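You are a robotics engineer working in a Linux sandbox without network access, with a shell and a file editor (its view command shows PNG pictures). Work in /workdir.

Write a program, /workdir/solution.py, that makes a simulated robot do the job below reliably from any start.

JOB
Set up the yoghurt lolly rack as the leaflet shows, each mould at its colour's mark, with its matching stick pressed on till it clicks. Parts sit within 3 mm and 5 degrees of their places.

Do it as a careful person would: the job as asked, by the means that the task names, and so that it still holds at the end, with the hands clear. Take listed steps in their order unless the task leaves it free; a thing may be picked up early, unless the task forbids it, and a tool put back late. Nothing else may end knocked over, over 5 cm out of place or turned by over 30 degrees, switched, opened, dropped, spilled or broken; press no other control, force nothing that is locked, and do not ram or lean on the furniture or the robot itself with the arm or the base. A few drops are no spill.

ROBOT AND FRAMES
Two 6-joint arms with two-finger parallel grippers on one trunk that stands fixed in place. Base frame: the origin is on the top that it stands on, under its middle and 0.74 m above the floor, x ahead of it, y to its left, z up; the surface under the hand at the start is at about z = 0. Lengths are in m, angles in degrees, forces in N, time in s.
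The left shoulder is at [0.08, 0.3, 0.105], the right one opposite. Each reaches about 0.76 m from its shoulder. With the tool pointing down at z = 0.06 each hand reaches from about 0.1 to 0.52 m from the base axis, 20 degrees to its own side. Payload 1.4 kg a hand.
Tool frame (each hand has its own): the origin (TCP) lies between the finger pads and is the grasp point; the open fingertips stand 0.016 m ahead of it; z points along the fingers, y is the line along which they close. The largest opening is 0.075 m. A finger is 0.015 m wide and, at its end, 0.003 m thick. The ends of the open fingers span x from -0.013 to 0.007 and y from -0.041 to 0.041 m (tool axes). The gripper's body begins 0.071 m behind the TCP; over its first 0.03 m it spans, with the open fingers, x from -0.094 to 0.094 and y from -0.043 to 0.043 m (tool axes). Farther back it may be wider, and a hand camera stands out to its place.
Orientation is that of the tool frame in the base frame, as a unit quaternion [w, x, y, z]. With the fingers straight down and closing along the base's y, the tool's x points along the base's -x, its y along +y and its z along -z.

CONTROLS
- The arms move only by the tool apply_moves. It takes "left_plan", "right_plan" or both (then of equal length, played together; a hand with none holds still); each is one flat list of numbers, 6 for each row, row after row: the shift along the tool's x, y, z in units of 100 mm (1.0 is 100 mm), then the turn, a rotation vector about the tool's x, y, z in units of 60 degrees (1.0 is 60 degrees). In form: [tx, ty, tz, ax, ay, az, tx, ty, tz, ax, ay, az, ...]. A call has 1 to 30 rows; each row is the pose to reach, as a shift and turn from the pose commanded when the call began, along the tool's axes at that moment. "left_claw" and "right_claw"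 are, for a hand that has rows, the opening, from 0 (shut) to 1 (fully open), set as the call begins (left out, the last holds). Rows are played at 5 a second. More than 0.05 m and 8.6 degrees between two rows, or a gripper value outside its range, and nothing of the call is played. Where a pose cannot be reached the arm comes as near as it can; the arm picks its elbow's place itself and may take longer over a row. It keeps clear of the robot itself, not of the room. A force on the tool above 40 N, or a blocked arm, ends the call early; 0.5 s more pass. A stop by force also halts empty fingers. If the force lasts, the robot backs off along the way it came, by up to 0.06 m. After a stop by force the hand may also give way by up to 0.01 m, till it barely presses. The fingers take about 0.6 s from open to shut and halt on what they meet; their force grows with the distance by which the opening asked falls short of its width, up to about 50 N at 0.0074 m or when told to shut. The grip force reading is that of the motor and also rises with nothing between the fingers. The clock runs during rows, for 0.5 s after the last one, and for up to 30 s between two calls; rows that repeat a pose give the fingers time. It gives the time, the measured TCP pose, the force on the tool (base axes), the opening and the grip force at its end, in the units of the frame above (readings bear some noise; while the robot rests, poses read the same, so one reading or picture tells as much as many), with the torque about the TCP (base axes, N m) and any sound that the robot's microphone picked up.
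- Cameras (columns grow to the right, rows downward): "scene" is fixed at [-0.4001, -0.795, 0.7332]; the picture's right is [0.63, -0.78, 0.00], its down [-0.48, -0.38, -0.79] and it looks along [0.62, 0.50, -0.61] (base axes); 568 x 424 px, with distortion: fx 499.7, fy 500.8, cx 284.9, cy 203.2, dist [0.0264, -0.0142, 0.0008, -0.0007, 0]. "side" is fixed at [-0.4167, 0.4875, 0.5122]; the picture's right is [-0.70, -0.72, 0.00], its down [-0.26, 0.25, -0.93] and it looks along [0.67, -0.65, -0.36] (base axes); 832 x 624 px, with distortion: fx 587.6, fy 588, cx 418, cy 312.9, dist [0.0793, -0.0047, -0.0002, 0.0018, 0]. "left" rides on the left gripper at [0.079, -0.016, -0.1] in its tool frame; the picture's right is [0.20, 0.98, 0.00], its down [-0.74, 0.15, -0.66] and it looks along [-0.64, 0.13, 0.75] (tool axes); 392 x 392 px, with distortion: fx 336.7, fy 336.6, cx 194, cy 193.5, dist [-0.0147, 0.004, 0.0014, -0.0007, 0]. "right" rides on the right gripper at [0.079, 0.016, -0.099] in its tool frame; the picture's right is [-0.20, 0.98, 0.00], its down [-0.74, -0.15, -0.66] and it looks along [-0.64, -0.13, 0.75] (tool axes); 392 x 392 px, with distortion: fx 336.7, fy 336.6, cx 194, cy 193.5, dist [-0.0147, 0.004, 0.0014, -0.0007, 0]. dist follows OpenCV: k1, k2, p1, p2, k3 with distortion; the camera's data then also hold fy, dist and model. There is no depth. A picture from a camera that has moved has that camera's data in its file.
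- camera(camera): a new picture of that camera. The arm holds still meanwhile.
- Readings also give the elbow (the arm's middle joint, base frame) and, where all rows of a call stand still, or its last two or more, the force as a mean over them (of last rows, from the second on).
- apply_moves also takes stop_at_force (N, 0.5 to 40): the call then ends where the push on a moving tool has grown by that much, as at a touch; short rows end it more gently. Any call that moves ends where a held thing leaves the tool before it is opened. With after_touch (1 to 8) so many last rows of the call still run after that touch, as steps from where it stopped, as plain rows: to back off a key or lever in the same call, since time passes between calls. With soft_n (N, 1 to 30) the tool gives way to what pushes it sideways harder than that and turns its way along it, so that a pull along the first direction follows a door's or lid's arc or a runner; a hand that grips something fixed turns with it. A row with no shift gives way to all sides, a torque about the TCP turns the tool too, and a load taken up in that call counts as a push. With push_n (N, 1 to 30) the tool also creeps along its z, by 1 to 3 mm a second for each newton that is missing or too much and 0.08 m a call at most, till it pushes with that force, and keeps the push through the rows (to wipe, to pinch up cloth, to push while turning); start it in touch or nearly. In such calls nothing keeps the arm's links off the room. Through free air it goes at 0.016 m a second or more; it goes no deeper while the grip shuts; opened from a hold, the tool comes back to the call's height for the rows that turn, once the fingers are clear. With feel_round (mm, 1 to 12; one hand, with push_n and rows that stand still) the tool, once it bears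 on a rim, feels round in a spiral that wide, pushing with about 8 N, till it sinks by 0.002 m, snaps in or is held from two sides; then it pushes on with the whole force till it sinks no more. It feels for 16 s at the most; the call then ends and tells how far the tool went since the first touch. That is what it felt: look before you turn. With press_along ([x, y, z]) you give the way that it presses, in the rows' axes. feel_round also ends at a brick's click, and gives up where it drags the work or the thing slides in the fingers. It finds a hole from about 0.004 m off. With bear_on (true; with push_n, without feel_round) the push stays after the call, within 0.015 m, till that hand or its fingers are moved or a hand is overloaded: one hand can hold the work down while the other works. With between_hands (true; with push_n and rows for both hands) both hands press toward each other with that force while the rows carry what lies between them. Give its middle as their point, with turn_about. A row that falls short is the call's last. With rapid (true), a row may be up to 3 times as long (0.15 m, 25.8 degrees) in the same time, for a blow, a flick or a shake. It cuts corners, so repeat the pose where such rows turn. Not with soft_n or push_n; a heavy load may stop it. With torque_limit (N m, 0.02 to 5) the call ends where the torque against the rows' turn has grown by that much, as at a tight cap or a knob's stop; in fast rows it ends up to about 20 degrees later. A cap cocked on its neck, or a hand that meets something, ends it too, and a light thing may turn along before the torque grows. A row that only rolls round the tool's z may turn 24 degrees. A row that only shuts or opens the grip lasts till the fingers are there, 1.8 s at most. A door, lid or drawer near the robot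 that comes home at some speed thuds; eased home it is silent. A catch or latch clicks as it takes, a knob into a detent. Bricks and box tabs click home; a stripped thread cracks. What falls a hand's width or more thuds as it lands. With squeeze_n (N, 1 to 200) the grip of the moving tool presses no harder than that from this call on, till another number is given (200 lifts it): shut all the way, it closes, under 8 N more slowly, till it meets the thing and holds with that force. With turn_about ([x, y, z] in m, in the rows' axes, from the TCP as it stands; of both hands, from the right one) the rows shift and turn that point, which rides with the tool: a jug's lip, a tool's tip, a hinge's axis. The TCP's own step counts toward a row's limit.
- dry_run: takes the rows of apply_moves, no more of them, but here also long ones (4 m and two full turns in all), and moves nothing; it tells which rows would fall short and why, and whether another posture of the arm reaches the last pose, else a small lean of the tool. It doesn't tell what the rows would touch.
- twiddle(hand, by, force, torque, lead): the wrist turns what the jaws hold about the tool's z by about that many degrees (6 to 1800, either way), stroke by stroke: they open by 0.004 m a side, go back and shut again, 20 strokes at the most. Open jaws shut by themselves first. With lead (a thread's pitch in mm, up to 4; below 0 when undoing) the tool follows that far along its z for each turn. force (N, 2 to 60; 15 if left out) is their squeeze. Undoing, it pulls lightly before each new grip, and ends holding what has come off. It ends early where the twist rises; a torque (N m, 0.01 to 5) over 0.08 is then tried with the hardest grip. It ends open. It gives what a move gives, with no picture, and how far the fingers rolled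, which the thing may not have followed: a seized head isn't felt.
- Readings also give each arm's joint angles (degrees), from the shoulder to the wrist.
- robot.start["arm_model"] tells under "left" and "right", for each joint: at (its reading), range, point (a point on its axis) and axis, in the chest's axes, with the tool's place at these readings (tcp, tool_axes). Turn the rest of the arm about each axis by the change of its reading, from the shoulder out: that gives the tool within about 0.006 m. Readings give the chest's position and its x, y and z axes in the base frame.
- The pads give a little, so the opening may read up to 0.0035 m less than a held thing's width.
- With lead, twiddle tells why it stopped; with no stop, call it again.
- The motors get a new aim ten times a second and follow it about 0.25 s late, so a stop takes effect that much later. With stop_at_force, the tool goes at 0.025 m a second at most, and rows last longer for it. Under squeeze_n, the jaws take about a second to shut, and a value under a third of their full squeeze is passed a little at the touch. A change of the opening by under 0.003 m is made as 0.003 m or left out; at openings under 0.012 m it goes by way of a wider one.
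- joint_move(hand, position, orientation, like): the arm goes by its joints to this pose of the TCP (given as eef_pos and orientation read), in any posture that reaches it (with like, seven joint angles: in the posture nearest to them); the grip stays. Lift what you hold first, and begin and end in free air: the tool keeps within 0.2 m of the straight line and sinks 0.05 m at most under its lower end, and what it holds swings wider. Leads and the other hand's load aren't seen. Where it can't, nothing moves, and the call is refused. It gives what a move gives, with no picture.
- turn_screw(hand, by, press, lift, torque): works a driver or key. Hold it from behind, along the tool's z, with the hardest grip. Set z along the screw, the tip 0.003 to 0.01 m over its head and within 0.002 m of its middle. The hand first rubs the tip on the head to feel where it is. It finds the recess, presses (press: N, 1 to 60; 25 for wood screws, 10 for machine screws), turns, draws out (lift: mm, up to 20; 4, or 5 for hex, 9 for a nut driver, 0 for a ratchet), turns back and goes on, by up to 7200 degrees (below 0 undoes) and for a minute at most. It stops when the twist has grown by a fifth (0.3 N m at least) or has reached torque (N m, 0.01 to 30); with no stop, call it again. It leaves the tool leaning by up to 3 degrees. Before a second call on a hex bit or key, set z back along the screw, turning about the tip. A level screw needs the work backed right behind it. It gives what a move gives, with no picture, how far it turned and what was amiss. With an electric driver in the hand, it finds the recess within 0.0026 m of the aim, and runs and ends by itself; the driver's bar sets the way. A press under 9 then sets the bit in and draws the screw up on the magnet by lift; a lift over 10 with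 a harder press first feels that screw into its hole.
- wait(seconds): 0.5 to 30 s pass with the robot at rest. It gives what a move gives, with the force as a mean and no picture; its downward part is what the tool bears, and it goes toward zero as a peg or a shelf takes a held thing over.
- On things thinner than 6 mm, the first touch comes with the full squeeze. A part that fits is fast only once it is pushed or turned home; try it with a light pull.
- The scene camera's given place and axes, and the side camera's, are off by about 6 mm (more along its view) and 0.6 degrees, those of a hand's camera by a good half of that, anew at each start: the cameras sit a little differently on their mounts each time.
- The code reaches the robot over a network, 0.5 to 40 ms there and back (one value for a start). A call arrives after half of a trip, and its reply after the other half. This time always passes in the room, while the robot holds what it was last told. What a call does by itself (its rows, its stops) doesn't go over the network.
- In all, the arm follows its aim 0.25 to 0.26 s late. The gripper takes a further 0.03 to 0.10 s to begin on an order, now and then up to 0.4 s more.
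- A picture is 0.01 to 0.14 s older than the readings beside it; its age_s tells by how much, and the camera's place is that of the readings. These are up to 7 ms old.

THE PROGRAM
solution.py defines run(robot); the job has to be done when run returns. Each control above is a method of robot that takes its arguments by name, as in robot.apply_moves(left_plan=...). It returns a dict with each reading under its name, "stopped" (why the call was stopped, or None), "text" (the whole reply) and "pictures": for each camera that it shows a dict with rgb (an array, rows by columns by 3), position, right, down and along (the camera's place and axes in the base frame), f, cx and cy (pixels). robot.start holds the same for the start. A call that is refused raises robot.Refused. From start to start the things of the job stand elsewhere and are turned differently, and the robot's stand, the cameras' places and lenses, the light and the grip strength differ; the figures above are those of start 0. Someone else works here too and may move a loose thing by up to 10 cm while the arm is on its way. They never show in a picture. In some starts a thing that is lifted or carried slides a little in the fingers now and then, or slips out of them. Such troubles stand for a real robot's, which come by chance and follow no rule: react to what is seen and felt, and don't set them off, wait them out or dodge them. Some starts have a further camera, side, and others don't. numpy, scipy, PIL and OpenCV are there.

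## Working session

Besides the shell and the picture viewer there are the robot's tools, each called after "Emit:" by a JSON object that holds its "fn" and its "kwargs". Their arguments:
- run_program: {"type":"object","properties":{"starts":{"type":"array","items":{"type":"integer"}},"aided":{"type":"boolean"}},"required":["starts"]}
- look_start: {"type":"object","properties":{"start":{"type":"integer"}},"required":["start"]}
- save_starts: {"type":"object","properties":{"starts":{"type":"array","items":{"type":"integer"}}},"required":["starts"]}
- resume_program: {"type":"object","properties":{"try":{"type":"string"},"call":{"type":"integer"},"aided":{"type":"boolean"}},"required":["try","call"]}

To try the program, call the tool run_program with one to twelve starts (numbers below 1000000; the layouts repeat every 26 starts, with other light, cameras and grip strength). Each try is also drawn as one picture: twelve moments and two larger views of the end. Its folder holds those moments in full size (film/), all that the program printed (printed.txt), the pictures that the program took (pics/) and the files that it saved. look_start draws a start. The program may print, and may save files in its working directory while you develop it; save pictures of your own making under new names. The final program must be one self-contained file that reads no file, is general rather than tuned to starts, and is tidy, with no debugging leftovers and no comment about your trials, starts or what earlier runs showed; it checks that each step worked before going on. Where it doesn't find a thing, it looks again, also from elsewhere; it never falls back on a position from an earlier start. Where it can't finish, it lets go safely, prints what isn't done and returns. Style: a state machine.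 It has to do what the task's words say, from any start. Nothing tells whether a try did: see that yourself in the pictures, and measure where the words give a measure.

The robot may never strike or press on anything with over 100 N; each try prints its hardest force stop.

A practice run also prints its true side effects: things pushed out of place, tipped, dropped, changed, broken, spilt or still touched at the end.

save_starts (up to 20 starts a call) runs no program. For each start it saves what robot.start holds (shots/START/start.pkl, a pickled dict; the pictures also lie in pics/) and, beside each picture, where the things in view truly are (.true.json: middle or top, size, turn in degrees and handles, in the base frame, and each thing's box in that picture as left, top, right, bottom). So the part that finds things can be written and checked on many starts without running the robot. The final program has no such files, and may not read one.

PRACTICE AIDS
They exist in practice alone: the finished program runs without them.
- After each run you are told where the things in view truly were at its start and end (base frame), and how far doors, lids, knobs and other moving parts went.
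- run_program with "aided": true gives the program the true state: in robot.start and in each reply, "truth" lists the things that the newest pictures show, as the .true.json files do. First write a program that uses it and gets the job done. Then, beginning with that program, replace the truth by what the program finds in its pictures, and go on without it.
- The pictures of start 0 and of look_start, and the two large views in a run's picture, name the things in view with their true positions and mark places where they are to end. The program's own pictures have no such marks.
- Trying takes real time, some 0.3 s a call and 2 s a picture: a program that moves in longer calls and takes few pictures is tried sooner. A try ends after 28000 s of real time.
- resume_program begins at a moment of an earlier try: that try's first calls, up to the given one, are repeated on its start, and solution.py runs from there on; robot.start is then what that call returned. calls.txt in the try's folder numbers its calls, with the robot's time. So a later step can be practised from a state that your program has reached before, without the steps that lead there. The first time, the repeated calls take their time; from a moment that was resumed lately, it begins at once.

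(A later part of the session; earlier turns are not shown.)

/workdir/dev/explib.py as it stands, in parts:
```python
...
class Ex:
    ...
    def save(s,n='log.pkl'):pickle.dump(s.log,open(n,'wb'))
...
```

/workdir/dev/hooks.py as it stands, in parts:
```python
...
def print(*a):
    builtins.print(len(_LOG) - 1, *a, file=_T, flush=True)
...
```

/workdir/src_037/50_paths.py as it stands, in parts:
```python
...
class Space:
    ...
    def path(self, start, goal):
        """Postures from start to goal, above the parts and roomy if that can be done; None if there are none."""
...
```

Emit:
{"fn": "run_program", "kwargs": {"starts": [144,146,148,150,152,154,155,157,160,163,166,167]}}

```text
start 144: the program ran to its end; ended at 736 s after 504 calls; force stops 0; side effects: none; picture: runs/038_start144/film.png
truly, at the start (base frame, m): rack base middle [0.227, -0.182, 0.033], turned -94.0 degrees; slotted plate middle [0.345, -0.2, 0.018], turned -90.0 degrees; lolly mould middle [0.128, 0.181, 0.043], turned 62.0 degrees; lolly mould middle [0.278, 0.209, 0.043], turned 21.0 degrees; lolly mould middle [0.11, -0.018, 0.043], turned 49.0 degrees; lolly mould middle [0.257, 0.102, 0.043], turned -114.0 degrees; lolly mould middle [0.339, 0.111, 0.043], turned -91.0 degrees; lolly stick middle [0.24, -0.475, 0.055], turned -90.0 degrees; lolly stick middle [-0.023, -0.453, 0.018], turned -176.0 degrees; lolly stick middle [0.364, -0.678, 0.018], turned 165.0 degrees; lolly stick middle [0.091, -0.62, 0.018], turned -1.0 degrees; lolly stick middle [0.307, -0.435, 0.053], turned 143.0 degrees; plate rest middle [0.345, -0.2, 0.007], turned -90.0 degrees; leaflet middle [0.521, -0.167, 0.133], turned -94.0 degrees; stick block middle [0.24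, -0.52, 0.028], turned -90.0 degrees
truly, at the end (base frame, m): rack base middle [0.227, -0.182, 0.033], turned -94.0 degrees; slotted plate middle [0.227, -0.182, 0.054], turned -94.0 degrees; lolly mould middle [0.237, -0.054, 0.049], turned 86.0 degrees; lolly mould middle [0.232, -0.119, 0.049], turned -94.0 degrees; lolly mould middle [0.228, -0.183, 0.049], turned 86.0 degrees; lolly mould middle [0.223, -0.246, 0.049], turned -94.0 degrees; lolly mould middle [0.217, -0.31, 0.049], turned -94.0 degrees; lolly stick middle [0.237, -0.053, 0.084], turned 86.0 degrees; lolly stick middle [0.232, -0.119, 0.084], turned 86.0 degrees; lolly stick middle [0.227, -0.183, 0.084], turned 86.0 degrees; lolly stick middle [0.223, -0.246, 0.084], turned 86.0 degrees; lolly stick middle [0.217, -0.311, 0.084], turned 86.0 degrees; stick block middle [0.24, -0.52, 0.028], turned -90.0 degrees; plate rest middle [0.345, -0.2, 0.007], turned -90.0 degrees; leaflet middle [0.521, -0.167, 0.133], turned -94.0 degrees
The rack is set up.

start 146: the program ran to its end; ended at 958 s after 604 calls; force stops 0; side effects: none; picture: runs/038_start146/film.png
truly, at the start (base frame, m): rack base middle [0.22, 0.3, 0.033], turned -90.0 degrees; slotted plate middle [0.332, 0.305, 0.018], turned -90.0 degrees; lolly mould middle [0.133, 0.618, 0.043], turned -14.0 degrees; lolly mould middle [0.427, 0.545, 0.043], turned 85.0 degrees; lolly mould middle [-0.029, 0.508, 0.043], turned -50.0 degrees; lolly mould middle [0.276, 0.559, 0.043], turned 147.0 degrees; lolly mould middle [0.342, 0.648, 0.043], turned -34.0 degrees; lolly stick middle [0.204, 0.045, 0.055], turned -102.0 degrees; lolly stick middle [0.095, 0.033, 0.053], turned 98.0 degrees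; lolly stick middle [0.31, -0.177, 0.018], turned -140.0 degrees; lolly stick middle [0.147, -0.187, 0.018], turned 171.0 degrees; lolly stick middle [0.392, -0.042, 0.021], turned -107.0 degrees; leaflet middle [0.5, 0.206, 0.133], turned -91.0 degrees; plate rest middle [0.332, 0.305, 0.007], turned -90.0 degrees; stick block middle [0.194, 0.001, 0.028], turned -102.0 degrees
truly, at the end (base frame, m): rack base middle [0.22, 0.3, 0.033], turned -90.0 degrees; slotted plate middle [0.22, 0.299, 0.054], turned -90.0 degrees; lolly mould middle [0.221, 0.427, 0.049], turned -90.0 degrees; lolly mould middle [0.221, 0.363, 0.049], turned 90.0 degrees; lolly mould middle [0.221, 0.299, 0.049], turned 89.0 degrees; lolly mould middle [0.22, 0.235, 0.049], turned 90.0 degrees; lolly mould middle [0.221, 0.172, 0.049], turned -90.0 degrees; lolly stick middle [0.221, 0.427, 0.084], turned -90.0 degrees; lolly stick middle [0.221, 0.363, 0.084], turned -91.0 degrees; lolly stick middle [0.221, 0.3, 0.085], turned -91.0 degrees; lolly stick middle [0.22, 0.235, 0.084], turned 90.0 degrees; lolly stick middle [0.221, 0.171, 0.085], turned 90.0 degrees; plate rest middle [0.332, 0.307, 0.007], turned -89.0 degrees; leaflet middle [0.5, 0.206, 0.133], turned -91.0 degrees; stick block middle [0.194, 0.001, 0.028], turned -102.0 degrees
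take: the left arm was stopped: stopped in row 5 (left hand): the held thing left the tool; the commanded pose is now the measured one
carry: the plate has slipped out of the hand
take: the left arm was stopped: stopped in row 6 (left hand): the held thing left the tool; the commanded pose is now the measured one
take: the left arm was stopped: stopped in row 5 (left hand): the held thing left the tool; the commanded pose is now the measured one
carry: the blue mould has slipped out of the hand
The rack is set up.

start 148: the program ran to its end; ended at 745 s after 527 calls; force stops 0; side effects: none; picture: runs/038_start148/film.png
truly, at the start (base frame, m): rack base middle [0.229, 0.153, 0.033], turned -99.0 degrees; slotted plate middle [0.372, 0.165, 0.018], turned -87.0 degrees; lolly mould middle [0.148, 0.501, 0.043], turned 137.0 degrees; lolly mould middle [0.294, 0.601, 0.043], turned -57.0 degrees; lolly mould middle [0.145, 0.382, 0.043], turned 175.0 degrees; lolly mould middle [0.291, 0.441, 0.043], turned 123.0 degrees; lolly mould middle [0.44, 0.49, 0.043], turned 11.0 degrees; lolly stick middle [0.272, -0.106, 0.055], turned -87.0 degrees; lolly stick middle [0.203, -0.11, 0.055], turned -87.0 degrees; lolly stick middle [0.405, -0.297, 0.018], turned 62.0 degrees; lolly stick middle [0.144, -0.211, 0.014], turned 12.0 degrees; lolly stick middle [0.517, -0.11, 0.018], turned 10.0 degrees; plate rest middle [0.372, 0.165, 0.007], turned -87.0 degrees; leaflet middle [0.57, 0.17, 0.133], turned -88.0 degrees; stick block middle [0.275, -0.151, 0.028], turned -87.0 degrees
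truly, at the end (base frame, m): rack base middle [0.229, 0.153, 0.033], turned -99.0 degrees; slotted plate middle [0.229, 0.152, 0.054], turned -99.0 degrees; lolly mould middle [0.249, 0.279, 0.049], turned 81.0 degrees; lolly mould middle [0.239, 0.215, 0.049], turned -99.0 degrees; lolly mould middle [0.229, 0.152, 0.049], turned 81.0 degrees; lolly mould middle [0.218, 0.09, 0.049], turned 81.0 degrees; lolly mould middle [0.209, 0.026, 0.049], turned -99.0 degrees; lolly stick middle [0.249, 0.279, 0.085], turned 82.0 degrees; lolly stick middle [0.239, 0.214, 0.085], turned -99.0 degrees; lolly stick middle [0.229, 0.153, 0.084], turned -99.0 degrees; lolly stick middle [0.218, 0.09, 0.084], turned -99.0 degrees; lolly stick middle [0.209, 0.027, 0.084], turned -99.0 degrees; stick block middle [0.275, -0.151, 0.028], turned -87.0 degrees; plate rest middle [0.372, 0.165, 0.007], turned -87.0 degrees; leaflet middle [0.57, 0.17, 0.133], turned -88.0 degrees
The rack is set up.

start 150: the program ran to its end; ended at 726 s after 504 calls; force stops 0; side effects: none; picture: runs/038_start150/film.png
truly, at the start (base frame, m): rack base middle [0.229, -0.222, 0.033], turned -94.0 degrees; slotted plate middle [0.383, -0.224, 0.018], turned -89.0 degrees; lolly mould middle [0.159, 0.166, 0.043], turned 81.0 degrees; lolly mould middle [0.143, 0.013, 0.043], turned 72.0 degrees; lolly mould middle [0.151, 0.095, 0.043], turned -178.0 degrees; lolly mould middle [0.274, 0.04, 0.043], turned 112.0 degrees; lolly mould middle [0.349, 0.051, 0.043], turned -112.0 degrees; lolly stick middle [0.316, -0.504, 0.055], turned -98.0 degrees; lolly stick middle [0.114, -0.496, 0.018], turned -10.0 degrees; lolly stick middle [0.321, -0.718, 0.018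], turned -53.0 degrees; lolly stick middle [0.119, -0.698, 0.018], turned 97.0 degrees; lolly stick middle [0.413, -0.55, 0.054], turned -176.0 degrees; plate rest middle [0.383, -0.224, 0.007], turned -89.0 degrees; leaflet middle [0.578, -0.266, 0.133], turned -88.0 degrees; stick block middle [0.31, -0.548, 0.028], turned -98.0 degrees
truly, at the end (base frame, m): rack base middle [0.229, -0.222, 0.033], turned -94.0 degrees; slotted plate middle [0.229, -0.223, 0.054], turned -94.0 degrees; lolly mould middle [0.238, -0.094, 0.049], turned 86.0 degrees; lolly mould middle [0.233, -0.158, 0.049], turned 86.0 degrees; lolly mould middle [0.23, -0.222, 0.049], turned 86.0 degrees; lolly mould middle [0.225, -0.286, 0.049], turned 86.0 degrees; lolly mould middle [0.221, -0.351, 0.049], turned 86.0 degrees; lolly stick middle [0.238, -0.094, 0.085], turned 86.0 degrees; lolly stick middle [0.233, -0.158, 0.084], turned 87.0 degrees; lolly stick middle [0.23, -0.222, 0.085], turned 87.0 degrees; lolly stick middle [0.225, -0.286, 0.084], turned -93.0 degrees; lolly stick middle [0.22, -0.351, 0.084], turned 86.0 degrees; stick block middle [0.31, -0.548, 0.028], turned -98.0 degrees; plate rest middle [0.383, -0.224, 0.007], turned -89.0 degrees; leaflet middle [0.578, -0.266, 0.133], turned -88.0 degrees
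The rack is set up.

start 152: the program ran to its end; ended at 972 s after 578 calls; force stops 0; side effects: none; picture: runs/038_start152/film.png
truly, at the start (base frame, m): rack base middle [0.217, -0.125, 0.033], turned -100.0 degrees; slotted plate middle [0.384, -0.128, 0.018], turned -89.0 degrees; lolly mould middle [0.187, 0.325, 0.043], turned -18.0 degrees; lolly mould middle [0.437, 0.217, 0.043], turned 21.0 degrees; lolly mould middle [0.088, 0.112, 0.043], turned 3.0 degrees; lolly mould middle [0.315, 0.141, 0.043], turned -84.0 degrees; lolly mould middle [0.499, 0.12, 0.043], turned 124.0 degrees; lolly stick middle [0.241, -0.459, 0.055], turned -91.0 degrees; lolly stick middle [0.171, -0.458, 0.055], turned -91.0 degrees; lolly stick middle [0.24, -0.549, 0.055], turned -91.0 degrees; lolly stick middle [0.12, -0.49, 0.018], turned -13.0 degrees; lolly stick middle [0.364, -0.375, 0.018], turned 87.0 degrees; plate rest middle [0.384, -0.128, 0.007], turned -89.0 degrees; leaflet middle [0.575, -0.146, 0.133], turned -87.0 degrees; stick block middle [0.24, -0.504, 0.028], turned -91.0 degrees
truly, at the end (base frame, m): rack base middle [0.217, -0.125, 0.033], turned -100.0 degrees; slotted plate middle [0.217, -0.124, 0.054], turned -100.0 degrees; lolly mould middle [0.24, 0.001, 0.049], turned -100.0 degrees; lolly mould middle [0.229, -0.061, 0.049], turned 80.0 degrees; lolly mould middle [0.217, -0.124, 0.049], turned -100.0 degrees; lolly mould middle [0.205, -0.188, 0.049], turned -100.0 degrees; lolly mould middle [0.194, -0.251, 0.049], turned 80.0 degrees; lolly stick middle [0.24, 0.002, 0.084], turned 80.0 degrees; lolly stick middle [0.229, -0.061, 0.084], turned 79.0 degrees; lolly stick middle [0.217, -0.123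, 0.084], turned 80.0 degrees; lolly stick middle [0.205, -0.188, 0.084], turned 80.0 degrees; lolly stick middle [0.193, -0.252, 0.085], turned 80.0 degrees; stick block middle [0.24, -0.504, 0.028], turned -91.0 degrees; plate rest middle [0.384, -0.129, 0.007], turned -89.0 degrees
The rack is set up.

start 154: the program ran to its end; ended at 703 s after 510 calls; force stops 0; side effects: none; picture: runs/038_start154/film.png
truly, at the start (base frame, m): rack base middle [0.276, -0.241, 0.033], turned -93.0 degrees; slotted plate middle [0.396, -0.25, 0.018], turned -89.0 degrees; lolly mould middle [0.133, 0.123, 0.043], turned 60.0 degrees; lolly mould middle [0.276, 0.183, 0.043], turned 72.0 degrees; lolly mould middle [0.071, -0.088, 0.043], turned 44.0 degrees; lolly mould middle [0.341, 0.033, 0.043], turned -37.0 degrees; lolly mould middle [0.411, -0.006, 0.043], turned -64.0 degrees; lolly stick middle [0.339, -0.43, 0.021], turned 147.0 degrees; lolly stick middle [0.256, -0.543, 0.055], turned -92.0 degrees; lolly stick middle [0.322, -0.636, 0.055], turned -92.0 degrees; lolly stick middle [0.129, -0.519, 0.018], turned -169.0 degrees; lolly stick middle [0.438, -0.52, 0.018], turned 68.0 degrees; plate rest middle [0.395, -0.25, 0.007], turned -90.0 degrees; leaflet middle [0.561, -0.245, 0.133], turned -92.0 degrees; stick block middle [0.324, -0.591, 0.028], turned -92.0 degrees
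truly, at the end (base frame, m): rack base middle [0.276, -0.241, 0.033], turned -93.0 degrees; slotted plate middle [0.276, -0.241, 0.054], turned -93.0 degrees; lolly mould middle [0.283, -0.114, 0.049], turned 87.0 degrees; lolly mould middle [0.28, -0.178, 0.049], turned 86.0 degrees; lolly mould middle [0.276, -0.241, 0.049], turned 87.0 degrees; lolly mould middle [0.272, -0.304, 0.049], turned -93.0 degrees; lolly mould middle [0.268, -0.369, 0.049], turned -93.0 degrees; lolly stick middle [0.283, -0.114, 0.084], turned 87.0 degrees; lolly stick middle [0.28, -0.177, 0.084], turned -94.0 degrees; lolly stick middle [0.276, -0.241, 0.084], turned -93.0 degrees; lolly stick middle [0.272, -0.305, 0.084], turned 87.0 degrees; lolly stick middle [0.268, -0.369, 0.084], turned 87.0 degrees; stick block middle [0.324, -0.591, 0.028], turned -92.0 degrees; plate rest middle [0.395, -0.25, 0.007], turned -90.0 degrees; leaflet middle [0.561, -0.245, 0.133], turned -92.0 degrees
The rack is set up.

start 155: the program ran to its end; ended at 861 s after 600 calls; force stops 0; side effects: none; picture: runs/038_start155/film.png
truly, at the start (base frame, m): rack base middle [0.297, -0.127, 0.033], turned -45.0 degrees; slotted plate middle [0.363, -0.041, 0.018], turned -43.0 degrees; lolly mould middle [0.075, 0.099, 0.043], turned -171.0 degrees; lolly mould middle [0.128, 0.214, 0.043], turned -51.0 degrees; lolly mould middle [0.018, -0.138, 0.012], turned 54.0 degrees; lolly mould middle [0.095, 0.005, 0.043], turned -137.0 degrees; lolly mould middle [0.185, 0.175, 0.043], turned 90.0 degrees; lolly stick middle [0.472, -0.286, 0.054], turned 128.0 degrees; lolly stick middle [0.225, -0.359, 0.018], turned 28.0 degrees; lolly stick middle [0.569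, -0.371, 0.055], turned -45.0 degrees; lolly stick middle [0.413, -0.492, 0.018], turned -168.0 degrees; lolly stick middle [0.59, -0.209, 0.018], turned -166.0 degrees; stick block middle [0.537, -0.339, 0.028], turned -45.0 degrees; plate rest middle [0.363, -0.041, 0.007], turned -43.0 degrees; leaflet middle [0.519, 0.095, 0.133], turned -45.0 degrees
truly, at the end (base frame, m): rack base middle [0.297, -0.127, 0.033], turned -45.0 degrees; slotted plate middle [0.297, -0.127, 0.054], turned -45.0 degrees; lolly mould middle [0.207, -0.036, 0.049], turned 135.0 degrees; lolly mould middle [0.252, -0.082, 0.049], turned -45.0 degrees; lolly mould middle [0.297, -0.128, 0.049], turned -45.0 degrees; lolly mould middle [0.342, -0.172, 0.049], turned 135.0 degrees; lolly mould middle [0.388, -0.218, 0.049], turned -45.0 degrees; lolly stick middle [0.207, -0.036, 0.085], turned 135.0 degrees; lolly stick middle [0.252, -0.083, 0.084], turned 134.0 degrees; lolly stick middle [0.297, -0.127, 0.084], turned -45.0 degrees; lolly stick middle [0.342, -0.173, 0.084], turned 136.0 degrees; lolly stick middle [0.389, -0.218, 0.084], turned -45.0 degrees; stick block middle [0.537, -0.339, 0.028], turned -45.0 degrees; plate rest middle [0.363, -0.041, 0.007], turned -43.0 degrees; leaflet middle [0.519, 0.095, 0.133], turned -45.0 degrees
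reach: the blue stick is not where it was
carry: the right arm was stopped: stopped in row 5 (right hand): the held thing left the tool; the commanded pose is now the measured one
The rack is set up.

start 157: the program ran to its end; ended at 1009 s after 669 calls; force stops 0; side effects: none; picture: runs/038_start157/film.png
truly, at the start (base frame, m): rack base middle [0.239, -0.167, 0.033], turned -96.0 degrees; slotted plate middle [0.377, -0.172, 0.018], turned -87.0 degrees; lolly mould middle [0.111, 0.147, 0.043], turned -18.0 degrees; lolly mould middle [0.314, 0.234, 0.043], turned -175.0 degrees; lolly mould middle [0.117, 0.048, 0.043], turned -114.0 degrees; lolly mould middle [0.241, 0.121, 0.043], turned 20.0 degrees; lolly mould middle [0.321, 0.132, 0.043], turned 150.0 degrees; lolly stick middle [0.29, -0.425, 0.055], turned -90.0 degrees; lolly stick middle [0.107, -0.451, 0.018], turned 44.0 degrees; lolly stick middle [0.356, -0.613, 0.018], turned 76.0 degrees; lolly stick middle [0.1, -0.58, 0.018], turned 18.0 degrees; lolly stick middle [0.36, -0.425, 0.055], turned -90.0 degrees; plate rest middle [0.377, -0.172, 0.007], turned -87.0 degrees; stick block middle [0.29, -0.47, 0.028], turned -90.0 degrees; leaflet middle [0.563, -0.071, 0.133], turned -86.0 degrees
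truly, at the end (base frame, m): rack base middle [0.239, -0.167, 0.033], turned -96.0 degrees; slotted plate middle [0.239, -0.167, 0.054], turned -96.0 degrees; lolly mould middle [0.253, -0.039, 0.049], turned -96.0 degrees; lolly mould middle [0.246, -0.104, 0.049], turned 84.0 degrees; lolly mould middle [0.24, -0.166, 0.049], turned -96.0 degrees; lolly mould middle [0.232, -0.23, 0.049], turned 84.0 degrees; lolly mould middle [0.225, -0.293, 0.049], turned 84.0 degrees; lolly stick middle [0.253, -0.039, 0.084], turned 84.0 degrees; lolly stick middle [0.246, -0.104, 0.084], turned -96.0 degrees; lolly stick middle [0.239, -0.166, 0.085], turned -96.0 degrees; lolly stick middle [0.232, -0.23, 0.084], turned 83.0 degrees; lolly stick middle [0.225, -0.293, 0.084], turned 84.0 degrees; stick block middle [0.29, -0.47, 0.028], turned -90.0 degrees; plate rest middle [0.377, -0.172, 0.007], turned -87.0 degrees
reach: the orange stick is not where it was
carry: the left arm was stopped: stopped in row 11 (left hand): the held thing left the tool; the commanded pose is now the measured one
reach: the orange stick is not where it was
The rack is set up.

start 160: the program ran to its end; ended at 682 s after 487 calls; force stops 0; side effects: none; picture: runs/038_start160/film.png
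truly, at the start (base frame, m): rack base middle [0.276, 0.083, 0.033], turned -93.0 degrees; slotted plate middle [0.401, 0.051, 0.018], turned -92.0 degrees; lolly mould middle [0.21, 0.415, 0.043], turned -73.0 degrees; lolly mould middle [0.417, 0.426, 0.043], turned -81.0 degrees; lolly mould middle [0.134, 0.177, 0.043], turned 171.0 degrees; lolly mould middle [0.277, 0.369, 0.043], turned -12.0 degrees; lolly mould middle [0.421, 0.282, 0.043], turned 81.0 degrees; lolly stick middle [0.29, -0.225, 0.055], turned -90.0 degrees; lolly stick middle [0.147, -0.243, 0.014], turned -33.0 degrees; lolly stick middle [0.343, -0.354, 0.053], turned -50.0 degrees; lolly stick middle [0.24, -0.452, 0.018], turned -34.0 degrees; lolly stick middle [0.554, -0.184, 0.018], turned -35.0 degrees; stick block middle [0.29, -0.27, 0.028], turned -90.0 degrees; leaflet middle [0.571, 0.126, 0.133], turned -92.0 degrees; plate rest middle [0.401, 0.051, 0.007], turned -92.0 degrees
truly, at the end (base frame, m): rack base middle [0.276, 0.083, 0.033], turned -93.0 degrees; slotted plate middle [0.276, 0.084, 0.054], turned -93.0 degrees; lolly mould middle [0.282, 0.212, 0.049], turned -93.0 degrees; lolly mould middle [0.28, 0.148, 0.049], turned -93.0 degrees; lolly mould middle [0.276, 0.083, 0.049], turned 87.0 degrees; lolly mould middle [0.273, 0.02, 0.049], turned -93.0 degrees; lolly mould middle [0.269, -0.044, 0.049], turned 87.0 degrees; lolly stick middle [0.282, 0.212, 0.085], turned -94.0 degrees; lolly stick middle [0.28, 0.148, 0.084], turned -92.0 degrees; lolly stick middle [0.276, 0.084, 0.084], turned -94.0 degrees; lolly stick middle [0.273, 0.02, 0.085], turned 87.0 degrees; lolly stick middle [0.269, -0.043, 0.084], turned 87.0 degrees; stick block middle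 [0.29, -0.27, 0.028], turned -90.0 degrees
The rack is set up.

start 163: the program ran to its end; ended at 1185 s after 710 calls; force stops 0; side effects: none; picture: runs/038_start163/film.png
truly, at the start (base frame, m): rack base middle [0.238, -0.196, 0.033], turned -84.0 degrees; slotted plate middle [0.372, -0.219, 0.018], turned -86.0 degrees; lolly mould middle [0.12, 0.165, 0.043], turned -15.0 degrees; lolly mould middle [0.285, 0.239, 0.043], turned 58.0 degrees; lolly mould middle [0.114, 0.019, 0.043], turned -76.0 degrees; lolly mould middle [0.316, 0.066, 0.043], turned 122.0 degrees; lolly mould middle [0.419, 0.071, 0.043], turned -28.0 degrees; lolly stick middle [0.366, -0.511, 0.055], turned -92.0 degrees; lolly stick middle [0.258, -0.477, 0.018], turned -56.0 degrees; lolly stick middle [0.279, -0.681, 0.018], turned 122.0 degrees; lolly stick middle [0.083, -0.47, 0.018], turned -119.0 degrees; lolly stick middle [0.491, -0.546, 0.021], turned -30.0 degrees; plate rest middle [0.372, -0.219, 0.007], turned -86.0 degrees; leaflet middle [0.583, -0.222, 0.133], turned -90.0 degrees; stick block middle [0.364, -0.556, 0.028], turned -92.0 degrees
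truly, at the end (base frame, m): rack base middle [0.238, -0.196, 0.033], turned -84.0 degrees; slotted plate middle [0.238, -0.195, 0.054], turned -84.0 degrees; lolly mould middle [0.224, -0.068, 0.049], turned -84.0 degrees; lolly mould middle [0.231, -0.132, 0.049], turned -84.0 degrees; lolly mould middle [0.238, -0.196, 0.049], turned -84.0 degrees; lolly mould middle [0.245, -0.259, 0.049], turned 96.0 degrees; lolly mould middle [0.253, -0.323, 0.049], turned -84.0 degrees; lolly stick middle [0.224, -0.068, 0.084], turned 95.0 degrees; lolly stick middle [0.231, -0.132, 0.084], turned 96.0 degrees; lolly stick middle [0.238, -0.197, 0.084], turned -84.0 degrees; lolly stick middle [0.245, -0.259, 0.084], turned 97.0 degrees; lolly stick middle [0.253, -0.323, 0.084], turned 97.0 degrees; stick block middle [0.364, -0.556, 0.028], turned -92.0 degrees; plate rest middle [0.372, -0.219, 0.007], turned -86.0 degrees; leaflet middle [0.583, -0.222, 0.133], turned -90.0 degrees
take: the hand met something on its way to the blue stick
locate: the brown stick is not to be found
take: the hand met something on its way to the brown stick
The rack is set up.

start 166: the program ran to its end; ended at 1234 s after 738 calls; force stops 0; side effects: none; picture: runs/038_start166/film.png
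truly, at the start (base frame, m): rack base middle [0.196, -0.186, 0.033], turned -90.0 degrees; slotted plate middle [0.329, -0.052, 0.018], turned -89.0 degrees; lolly mould middle [0.157, 0.173, 0.012], turned 51.0 degrees; lolly mould middle [0.47, 0.177, 0.043], turned 178.0 degrees; lolly mould middle [0.101, 0.006, 0.043], turned -110.0 degrees; lolly mould middle [0.159, 0.083, 0.043], turned 41.0 degrees; lolly mould middle [0.42, 0.037, 0.043], turned 121.0 degrees; lolly stick middle [0.328, -0.343, 0.014], turned -47.0 degrees; lolly stick middle [0.22, -0.425, 0.055], turned -90.0 degrees; lolly stick middle [0.338, -0.655, 0.021], turned 175.0 degrees; lolly stick middle [0.107, -0.473, 0.018], turned 48.0 degrees; lolly stick middle [0.453, -0.402, 0.018], turned 97.0 degrees; stick block middle [0.29, -0.47, 0.028], turned -90.0 degrees; leaflet middle [0.571, -0.137, 0.133], turned -94.0 degrees; plate rest middle [0.329, -0.052, 0.007], turned -89.0 degrees
truly, at the end (base frame, m): rack base middle [0.196, -0.186, 0.033], turned -90.0 degrees; slotted plate middle [0.196, -0.186, 0.054], turned -90.0 degrees; lolly mould middle [0.196, -0.059, 0.049], turned 90.0 degrees; lolly mould middle [0.197, -0.122, 0.049], turned 90.0 degrees; lolly mould middle [0.196, -0.186, 0.049], turned -90.0 degrees; lolly mould middle [0.197, -0.251, 0.049], turned 90.0 degrees; lolly mould middle [0.196, -0.314, 0.049], turned 90.0 degrees; lolly stick middle [0.195, -0.059, 0.085], turned 90.0 degrees; lolly stick middle [0.196, -0.122, 0.084], turned 90.0 degrees; lolly stick middle [0.196, -0.187, 0.085], turned -89.0 degrees; lolly stick middle [0.196, -0.251, 0.084], turned 90.0 degrees; lolly stick middle [0.195, -0.314, 0.084], turned 90.0 degrees; stick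 block middle [0.29, -0.47, 0.028], turned -90.0 degrees; plate rest middle [0.329, -0.052, 0.007], turned -89.0 degrees; leaflet middle [0.571, -0.137, 0.133], turned -94.0 degrees
take: the hand met something on its way to the pink mould
take: the right arm was stopped: stopped in row 5 (right hand): the held thing left the tool; the commanded pose is now the measured one
take: the hand met something on its way to the blue mould
The rack is set up.

start 167: the program ran to its end; ended at 979 s after 604 calls; force stops 0; side effects: none; picture: runs/038_start167/film.png
truly, at the start (base frame, m): rack base middle [0.264, -0.268, 0.033], turned 119.0 degrees; slotted plate middle [0.442, -0.134, 0.018], turned -38.0 degrees; lolly mould middle [0.006, 0.139, 0.043], turned -24.0 degrees; lolly mould middle [0.113, 0.138, 0.043], turned -165.0 degrees; lolly mould middle [0.104, -0.07, 0.043], turned -136.0 degrees; lolly mould middle [0.174, -0.021, 0.043], turned 110.0 degrees; lolly mould middle [0.276, 0.155, 0.043], turned 40.0 degrees; lolly stick middle [0.576, -0.378, 0.055], turned -45.0 degrees; lolly stick middle [0.507, -0.456, 0.053], turned -60.0 degrees; lolly stick middle [0.698, -0.508, 0.018], turned -59.0 degrees; lolly stick middle [0.494, -0.594, 0.018], turned -141.0 degrees; lolly stick middle [0.756, -0.24, 0.018], turned -127.0 degrees; plate rest middle [0.442, -0.134, 0.007], turned -38.0 degrees; stick block middle [0.608, -0.41, 0.028], turned -45.0 degrees; leaflet middle [0.566, 0.018, 0.133], turned -48.0 degrees
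truly, at the end (base frame, m): rack base middle [0.264, -0.268, 0.033], turned 119.0 degrees; slotted plate middle [0.264, -0.267, 0.054], turned -61.0 degrees; lolly mould middle [0.202, -0.155, 0.049], turned -61.0 degrees; lolly mould middle [0.233, -0.211, 0.049], turned 119.0 degrees; lolly mould middle [0.265, -0.267, 0.049], turned 119.0 degrees; lolly mould middle [0.294, -0.323, 0.049], turned -61.0 degrees; lolly mould middle [0.325, -0.379, 0.049], turned -61.0 degrees; lolly stick middle [0.202, -0.155, 0.084], turned 119.0 degrees; lolly stick middle [0.233, -0.212, 0.084], turned -61.0 degrees; lolly stick middle [0.265, -0.268, 0.084], turned 119.0 degrees; lolly stick middle [0.294, -0.323, 0.085], turned 119.0 degrees; lolly stick middle [0.325, -0.379, 0.084], turned 119.0 degrees; plate rest middle [0.442, -0.135, 0.007], turned -38.0 degrees; stick block middle [0.608, -0.41, 0.028], turned -45.0 degrees
locate: no way to move the yellow stick
locate: no way to move the blue stick
The rack is set up.
```

```bash
cd /workdir && md5sum solution.py tmp/final_038.py && ls runs/038_start144 && ls runs/038_start144/film && ls -d runs/038_*
```

```text
68afb89b4d31f82674e4fb4933b91a23  solution.py
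68afb89b4d31f82674e4fb4933b91a23  tmp/final_038.py
calls.txt
film
film.png
pics
printed.txt
solution.py
00_0s.png
01_43s.png
02_76s.png
03_105s.png
04_143s.png
05_181s.png
06_247s.png
07_310s.png
08_386s.png
09_480s.png
10_598s.png
11_736s.png
runs/038_start144
runs/038_start146
runs/038_start148
runs/038_start150
runs/038_start152
runs/038_start154
runs/038_start155
runs/038_start157
runs/038_start160
runs/038_start163
runs/038_start166
runs/038_start167
```

View /workdir/runs/038_start163/film.png

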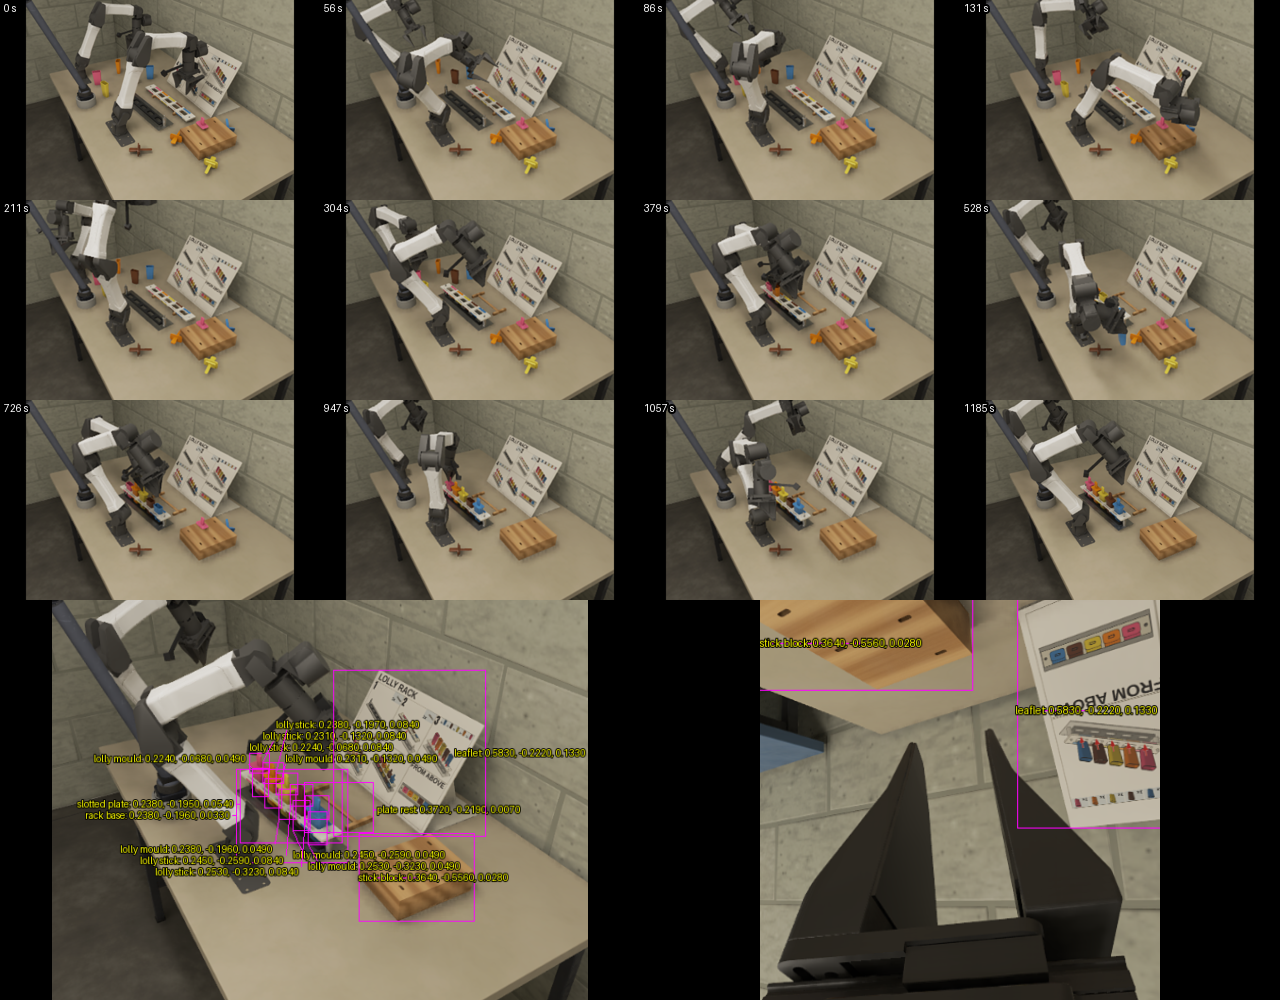

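```bash
cd /workdir && ls runs/038_start144/pics | tail -8; tail -8 runs/038_start144/calls.txt | cut -c1-200; python - <<'E'
from PIL import Image
import glob
print(Image.open(sorted(glob.glob('runs/038_start144/film/*'))[-1]).size)
E
for r in runs/038_*; do echo $r $(grep -c -i click $r/calls.txt) $(grep -c -i thud $r/calls.txt); done
```

```text
540_right.json
540_right.png
542_right.json
542_right.png
544_left.json
544_left.png
546_left.json
546_left.png
497 720.8 s apply_moves
498 720.8 s camera
499 725.4 s apply_moves
500 725.4 s camera
501 728.2 s apply_moves
502 728.2 s camera
503 733.0 s apply_moves
504 736.1 s apply_moves
(640, 400)
runs/038_start144 0 0
runs/038_start146 0 0
runs/038_start148 0 0
runs/038_start150 0 0
runs/038_start152 0 0
runs/038_start154 0 0
runs/038_start155 0 0
runs/038_start157 0 0
runs/038_start160 0 0
runs/038_start163 0 0
runs/038_start166 0 0
runs/038_start167 0 0
```

```bash
cd /workdir && python - <<'E'
from PIL import Image, ImageDraw
import glob, os
runs=sorted(glob.glob('runs/038_*'))
S=260
for half in range(2):
    im=Image.new('RGB',(S*6,S*3))
    for i,r in enumerate(runs[half*6:half*6+6]):
        ps=sorted(glob.glob(r+'/pics/*.png'),key=lambda p:int(os.path.basename(p).split('_')[0]))[-3:]
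        for j,p in enumerate(ps):
            t=Image.open(p).convert('RGB').resize((S,S),Image.LANCZOS)
            ImageDraw.Draw(t).text((3,3),r[-3:],fill=(255,0,0))
            im.paste(t,(((i%2)*3+j)*S,(i//2)*S))
    im.save(f'tmp/end_{half}.png')
E
```

```text
(no output)
```

View /workdir/tmp/end_0.png

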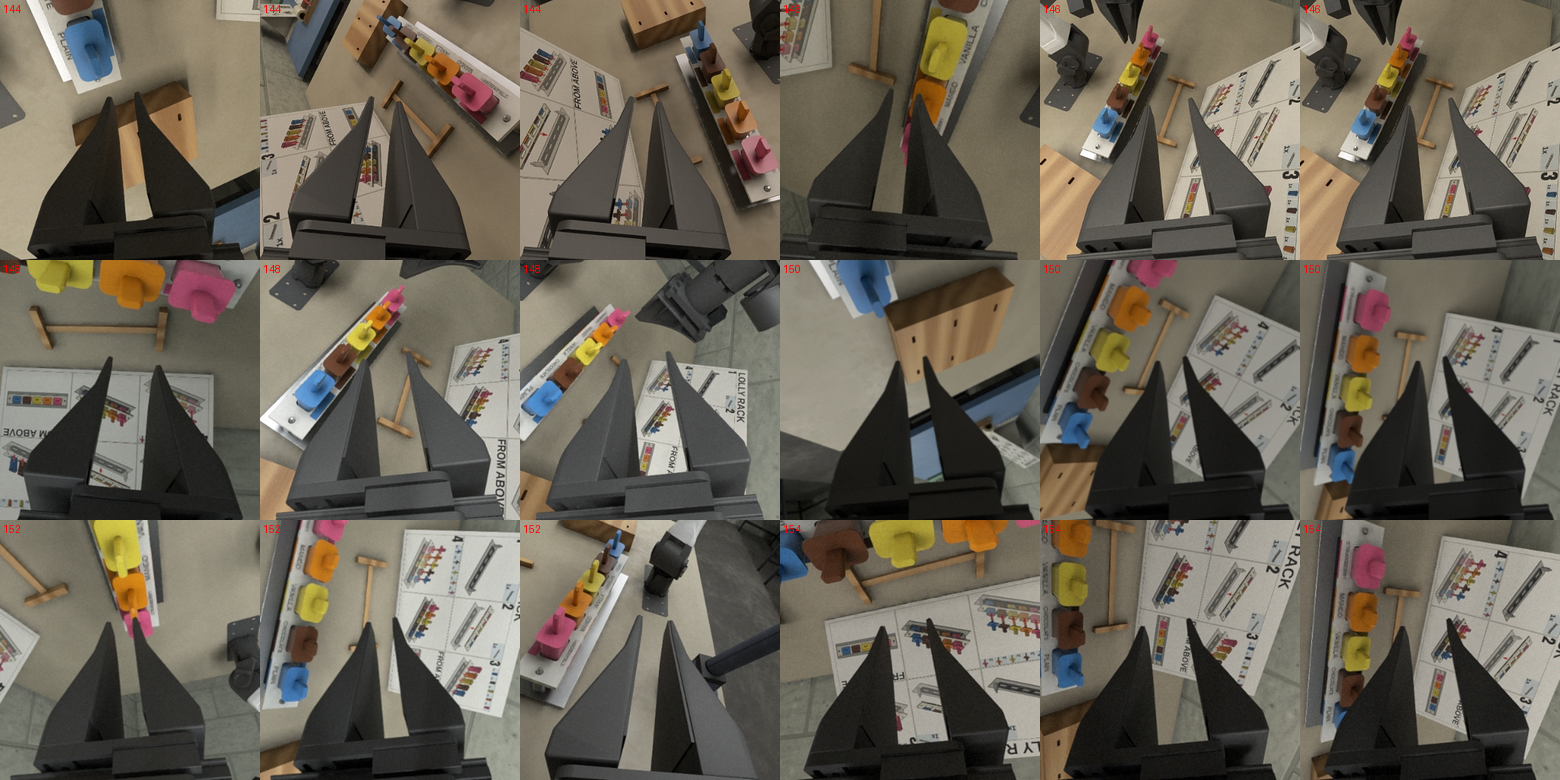

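View /workdir/tmp/end_1.png

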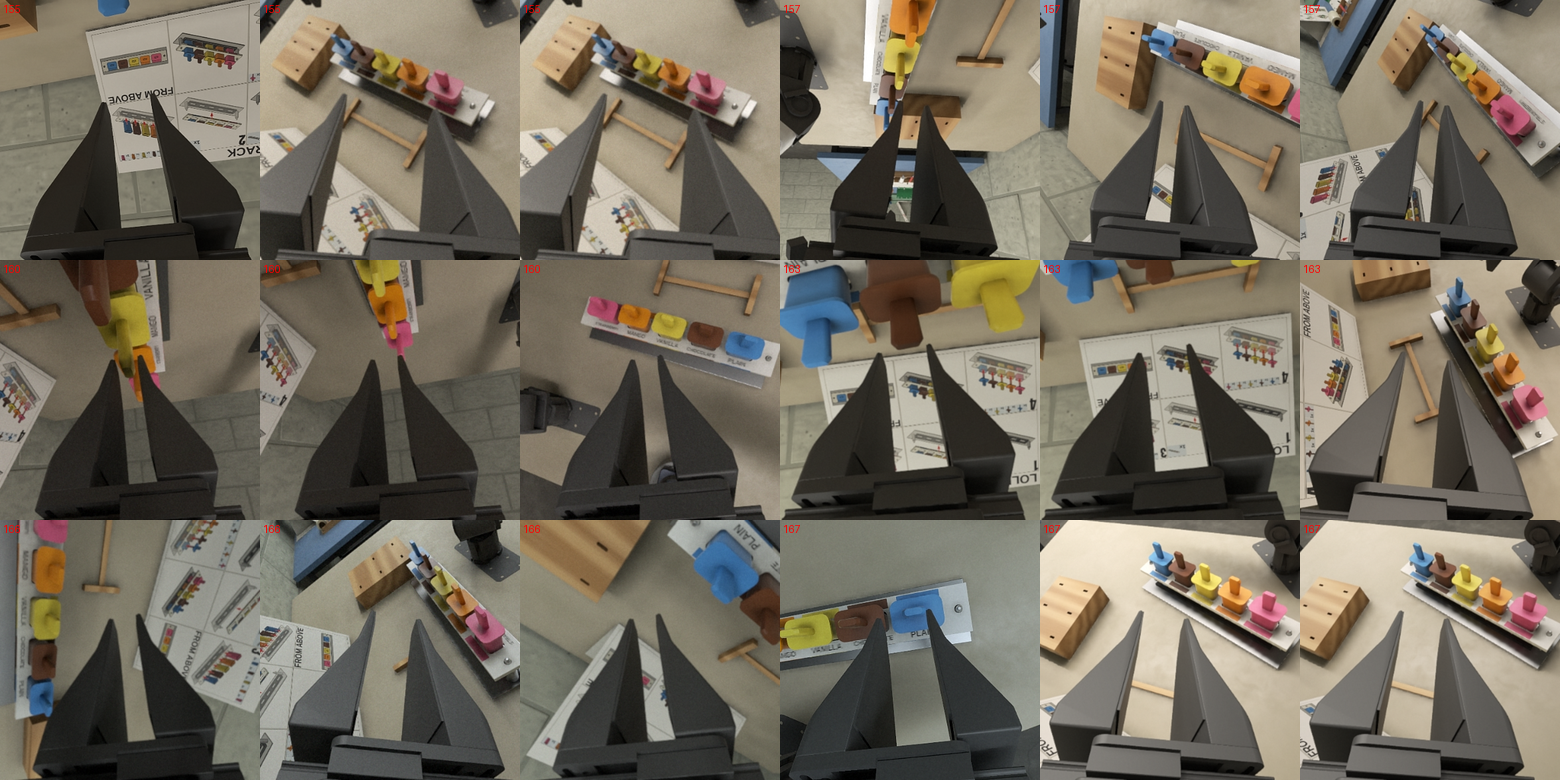

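```bash
cd /workdir && cat > tmp/meas.py <<'E'
import numpy as np
D={144:"227 -182 33 -94;227 -182 54 -94;237 -54 49 86;232 -119 49 -94;228 -183 49 86;223 -246 49 -94;217 -310 49 -94;237 -53 84 86;232 -119 84 86;227 -183 84 86;223 -246 84 86;217 -311 84 86",
146:"220 300 33 -90;220 299 54 -90;221 427 49 -90;221 363 49 90;221 299 49 89;220 235 49 90;221 172 49 -90;221 427 84 -90;221 363 84 -91;221 300 85 -91;220 235 84 90;221 171 85 90",
148:"229 153 33 -99;229 152 54 -99;249 279 49 81;239 215 49 -99;229 152 49 81;218 90 49 81;209 26 49 -99;249 279 85 82;239 214 85 -99;229 153 84 -99;218 90 84 -99;209 27 84 -99",
150:"229 -222 33 -94;229 -223 54 -94;238 -94 49 86;233 -158 49 86;230 -222 49 86;225 -286 49 86;221 -351 49 86;238 -94 85 86;233 -158 84 87;230 -222 85 87;225 -286 84 -93;220 -351 84 86",
152:"217 -125 33 -100;217 -124 54 -100;240 1 49 -100;229 -61 49 80;217 -124 49 -100;205 -188 49 -100;194 -251 49 80;240 2 84 80;229 -61 84 79;217 -123 84 80;205 -188 84 80;193 -252 85 80",
154:"276 -241 33 -93;276 -241 54 -93;283 -114 49 87;280 -178 49 86;276 -241 49 87;272 -304 49 -93;268 -369 49 -93;283 -114 84 87;280 -177 84 -94;276 -241 84 -93;272 -305 84 87;268 -369 84 87",
155:"297 -127 33 -45;297 -127 54 -45;207 -36 49 135;252 -82 49 -45;297 -128 49 -45;342 -172 49 135;388 -218 49 -45;207 -36 85 135;252 -83 84 134;297 -127 84 -45;342 -173 84 136;389 -218 84 -45",
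157:"239 -167 33 -96;239 -167 54 -96;253 -39 49 -96;246 -104 49 84;240 -166 49 -96;232 -230 49 84;225 -293 49 84;253 -39 84 84;246 -104 84 -96;239 -166 85 -96;232 -230 84 83;225 -293 84 84",
160:"276 83 33 -93;276 84 54 -93;282 212 49 -93;280 148 49 -93;276 83 49 87;273 20 49 -93;269 -44 49 87;282 212 85 -94;280 148 84 -92;276 84 84 -94;273 20 85 87;269 -43 84 87",
163:"238 -196 33 -84;238 -195 54 -84;224 -68 49 -84;231 -132 49 -84;238 -196 49 -84;245 -259 49 96;253 -323 49 -84;224 -68 84 95;231 -132 84 96;238 -197 84 -84;245 -259 84 97;253 -323 84 97",
166:"196 -186 33 -90;196 -186 54 -90;196 -59 49 90;197 -122 49 90;196 -186 49 -90;197 -251 49 90;196 -314 49 90;195 -59 85 90;196 -122 84 90;196 -187 85 -89;196 -251 84 90;195 -314 84 90",
167:"264 -268 33 119;264 -267 54 -61;202 -155 49 -61;233 -211 49 119;265 -267 49 119;294 -323 49 -61;325 -379 49 -61;202 -155 84 119;233 -212 84 -61;265 -268 84 119;294 -323 85 119;325 -379 84 119"}
for s,t in D.items():
    a=np.array([r.split() for r in t.split(';')],float); b=a[0]; y=np.radians(a[1,3])
    xs=np.r_[0,np.tile(np.arange(-2,3)*64,2)]
    g=np.c_[b[0]+xs*np.cos(y),b[1]+xs*np.sin(y),[54]+[48.5]*5+[84]*5]
    print(s,'worst mm %.1f'%np.linalg.norm(a[1:,:3]-g,axis=1).max(),'worst deg',np.abs((a[1:,3]-b[3]+90)%180-90).max())
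E
python tmp/meas.py; grep -n -A14 "def goals" solution.py; cmp solution.py runs/038_start144/solution.py && echo same
```

```text
144 worst mm 1.7 worst deg 0.0
146 worst mm 1.7 worst deg 1.0
148 worst mm 2.4 worst deg 1.0
150 worst mm 1.7 worst deg 1.0
152 worst mm 2.2 worst deg 1.0
154 worst mm 1.4 worst deg 1.0
155 worst mm 1.6 worst deg 1.0
157 worst mm 1.5 worst deg 1.0
160 worst mm 1.8 worst deg 1.0
163 worst mm 1.7 worst deg 1.0
166 worst mm 1.7 worst deg 1.0
167 worst mm 1.7 worst deg 0.0
915:    def goals(self, thing):
916-        """The poses in which a part sits as the leaflet shows."""
917-        support = self.support_of(thing)
918-        support = self.goals(support)[0] if thing.clicked else support.pose
919-        if thing.kind == "plate":
920-            goal = support @ shift(z=PLATE_ON_POSTS)
921-            return [goal if goal[:3, X] @ self.leaflet.pose[:3, X] > 0 else goal @ HALF_TURN]
922-        goal = support @ (shift(z=MOULD_HEIGHT) if thing.kind == "stick"
923-                          else shift(SLOTS[thing.colour], 0, POCKET_FLOOR - PLATE_ON_POSTS))
924-        return [goal, goal @ HALF_TURN]
925-
926-    def nearest_goal(self, thing):
927-        return min(self.goals(thing), key=lambda goal: difference(goal, thing.pose)[1])
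928-
929-    def buried(self, thing):
same
```

```bash
cd /workdir && for s in 146 155 157 163 166 167; do echo == $s; cut -c1-110 runs/038_start$s/printed.txt; done; grep -n "^TOUCH\|TOUCH *[,=]" solution.py | head -3
```

```text
== 146
take: the left arm was stopped: stopped in row 5 (left hand): the held thing left the tool; the commanded pose
carry: the plate has slipped out of the hand
take: the left arm was stopped: stopped in row 6 (left hand): the held thing left the tool; the commanded pose
take: the left arm was stopped: stopped in row 5 (left hand): the held thing left the tool; the commanded pose
carry: the blue mould has slipped out of the hand
The rack is set up.
== 155
reach: the blue stick is not where it was
carry: the right arm was stopped: stopped in row 5 (right hand): the held thing left the tool; the commanded p
The rack is set up.
== 157
reach: the orange stick is not where it was
carry: the left arm was stopped: stopped in row 11 (left hand): the held thing left the tool; the commanded po
reach: the orange stick is not where it was
The rack is set up.
== 163
take: the hand met something on its way to the blue stick
locate: the brown stick is not to be found
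take: the hand met something on its way to the brown stick
The rack is set up.
== 166
take: the hand met something on its way to the pink mould
take: the right arm was stopped: stopped in row 5 (right hand): the held thing left the tool; the commanded po
take: the hand met something on its way to the blue mould
The rack is set up.
== 167
locate: no way to move the yellow stick
locate: no way to move the blue stick
The rack is set up.
2217:GENTLE_SQUEEZE, TOUCH, HARDEST_PUSH = 10, 10, 30  # N
```

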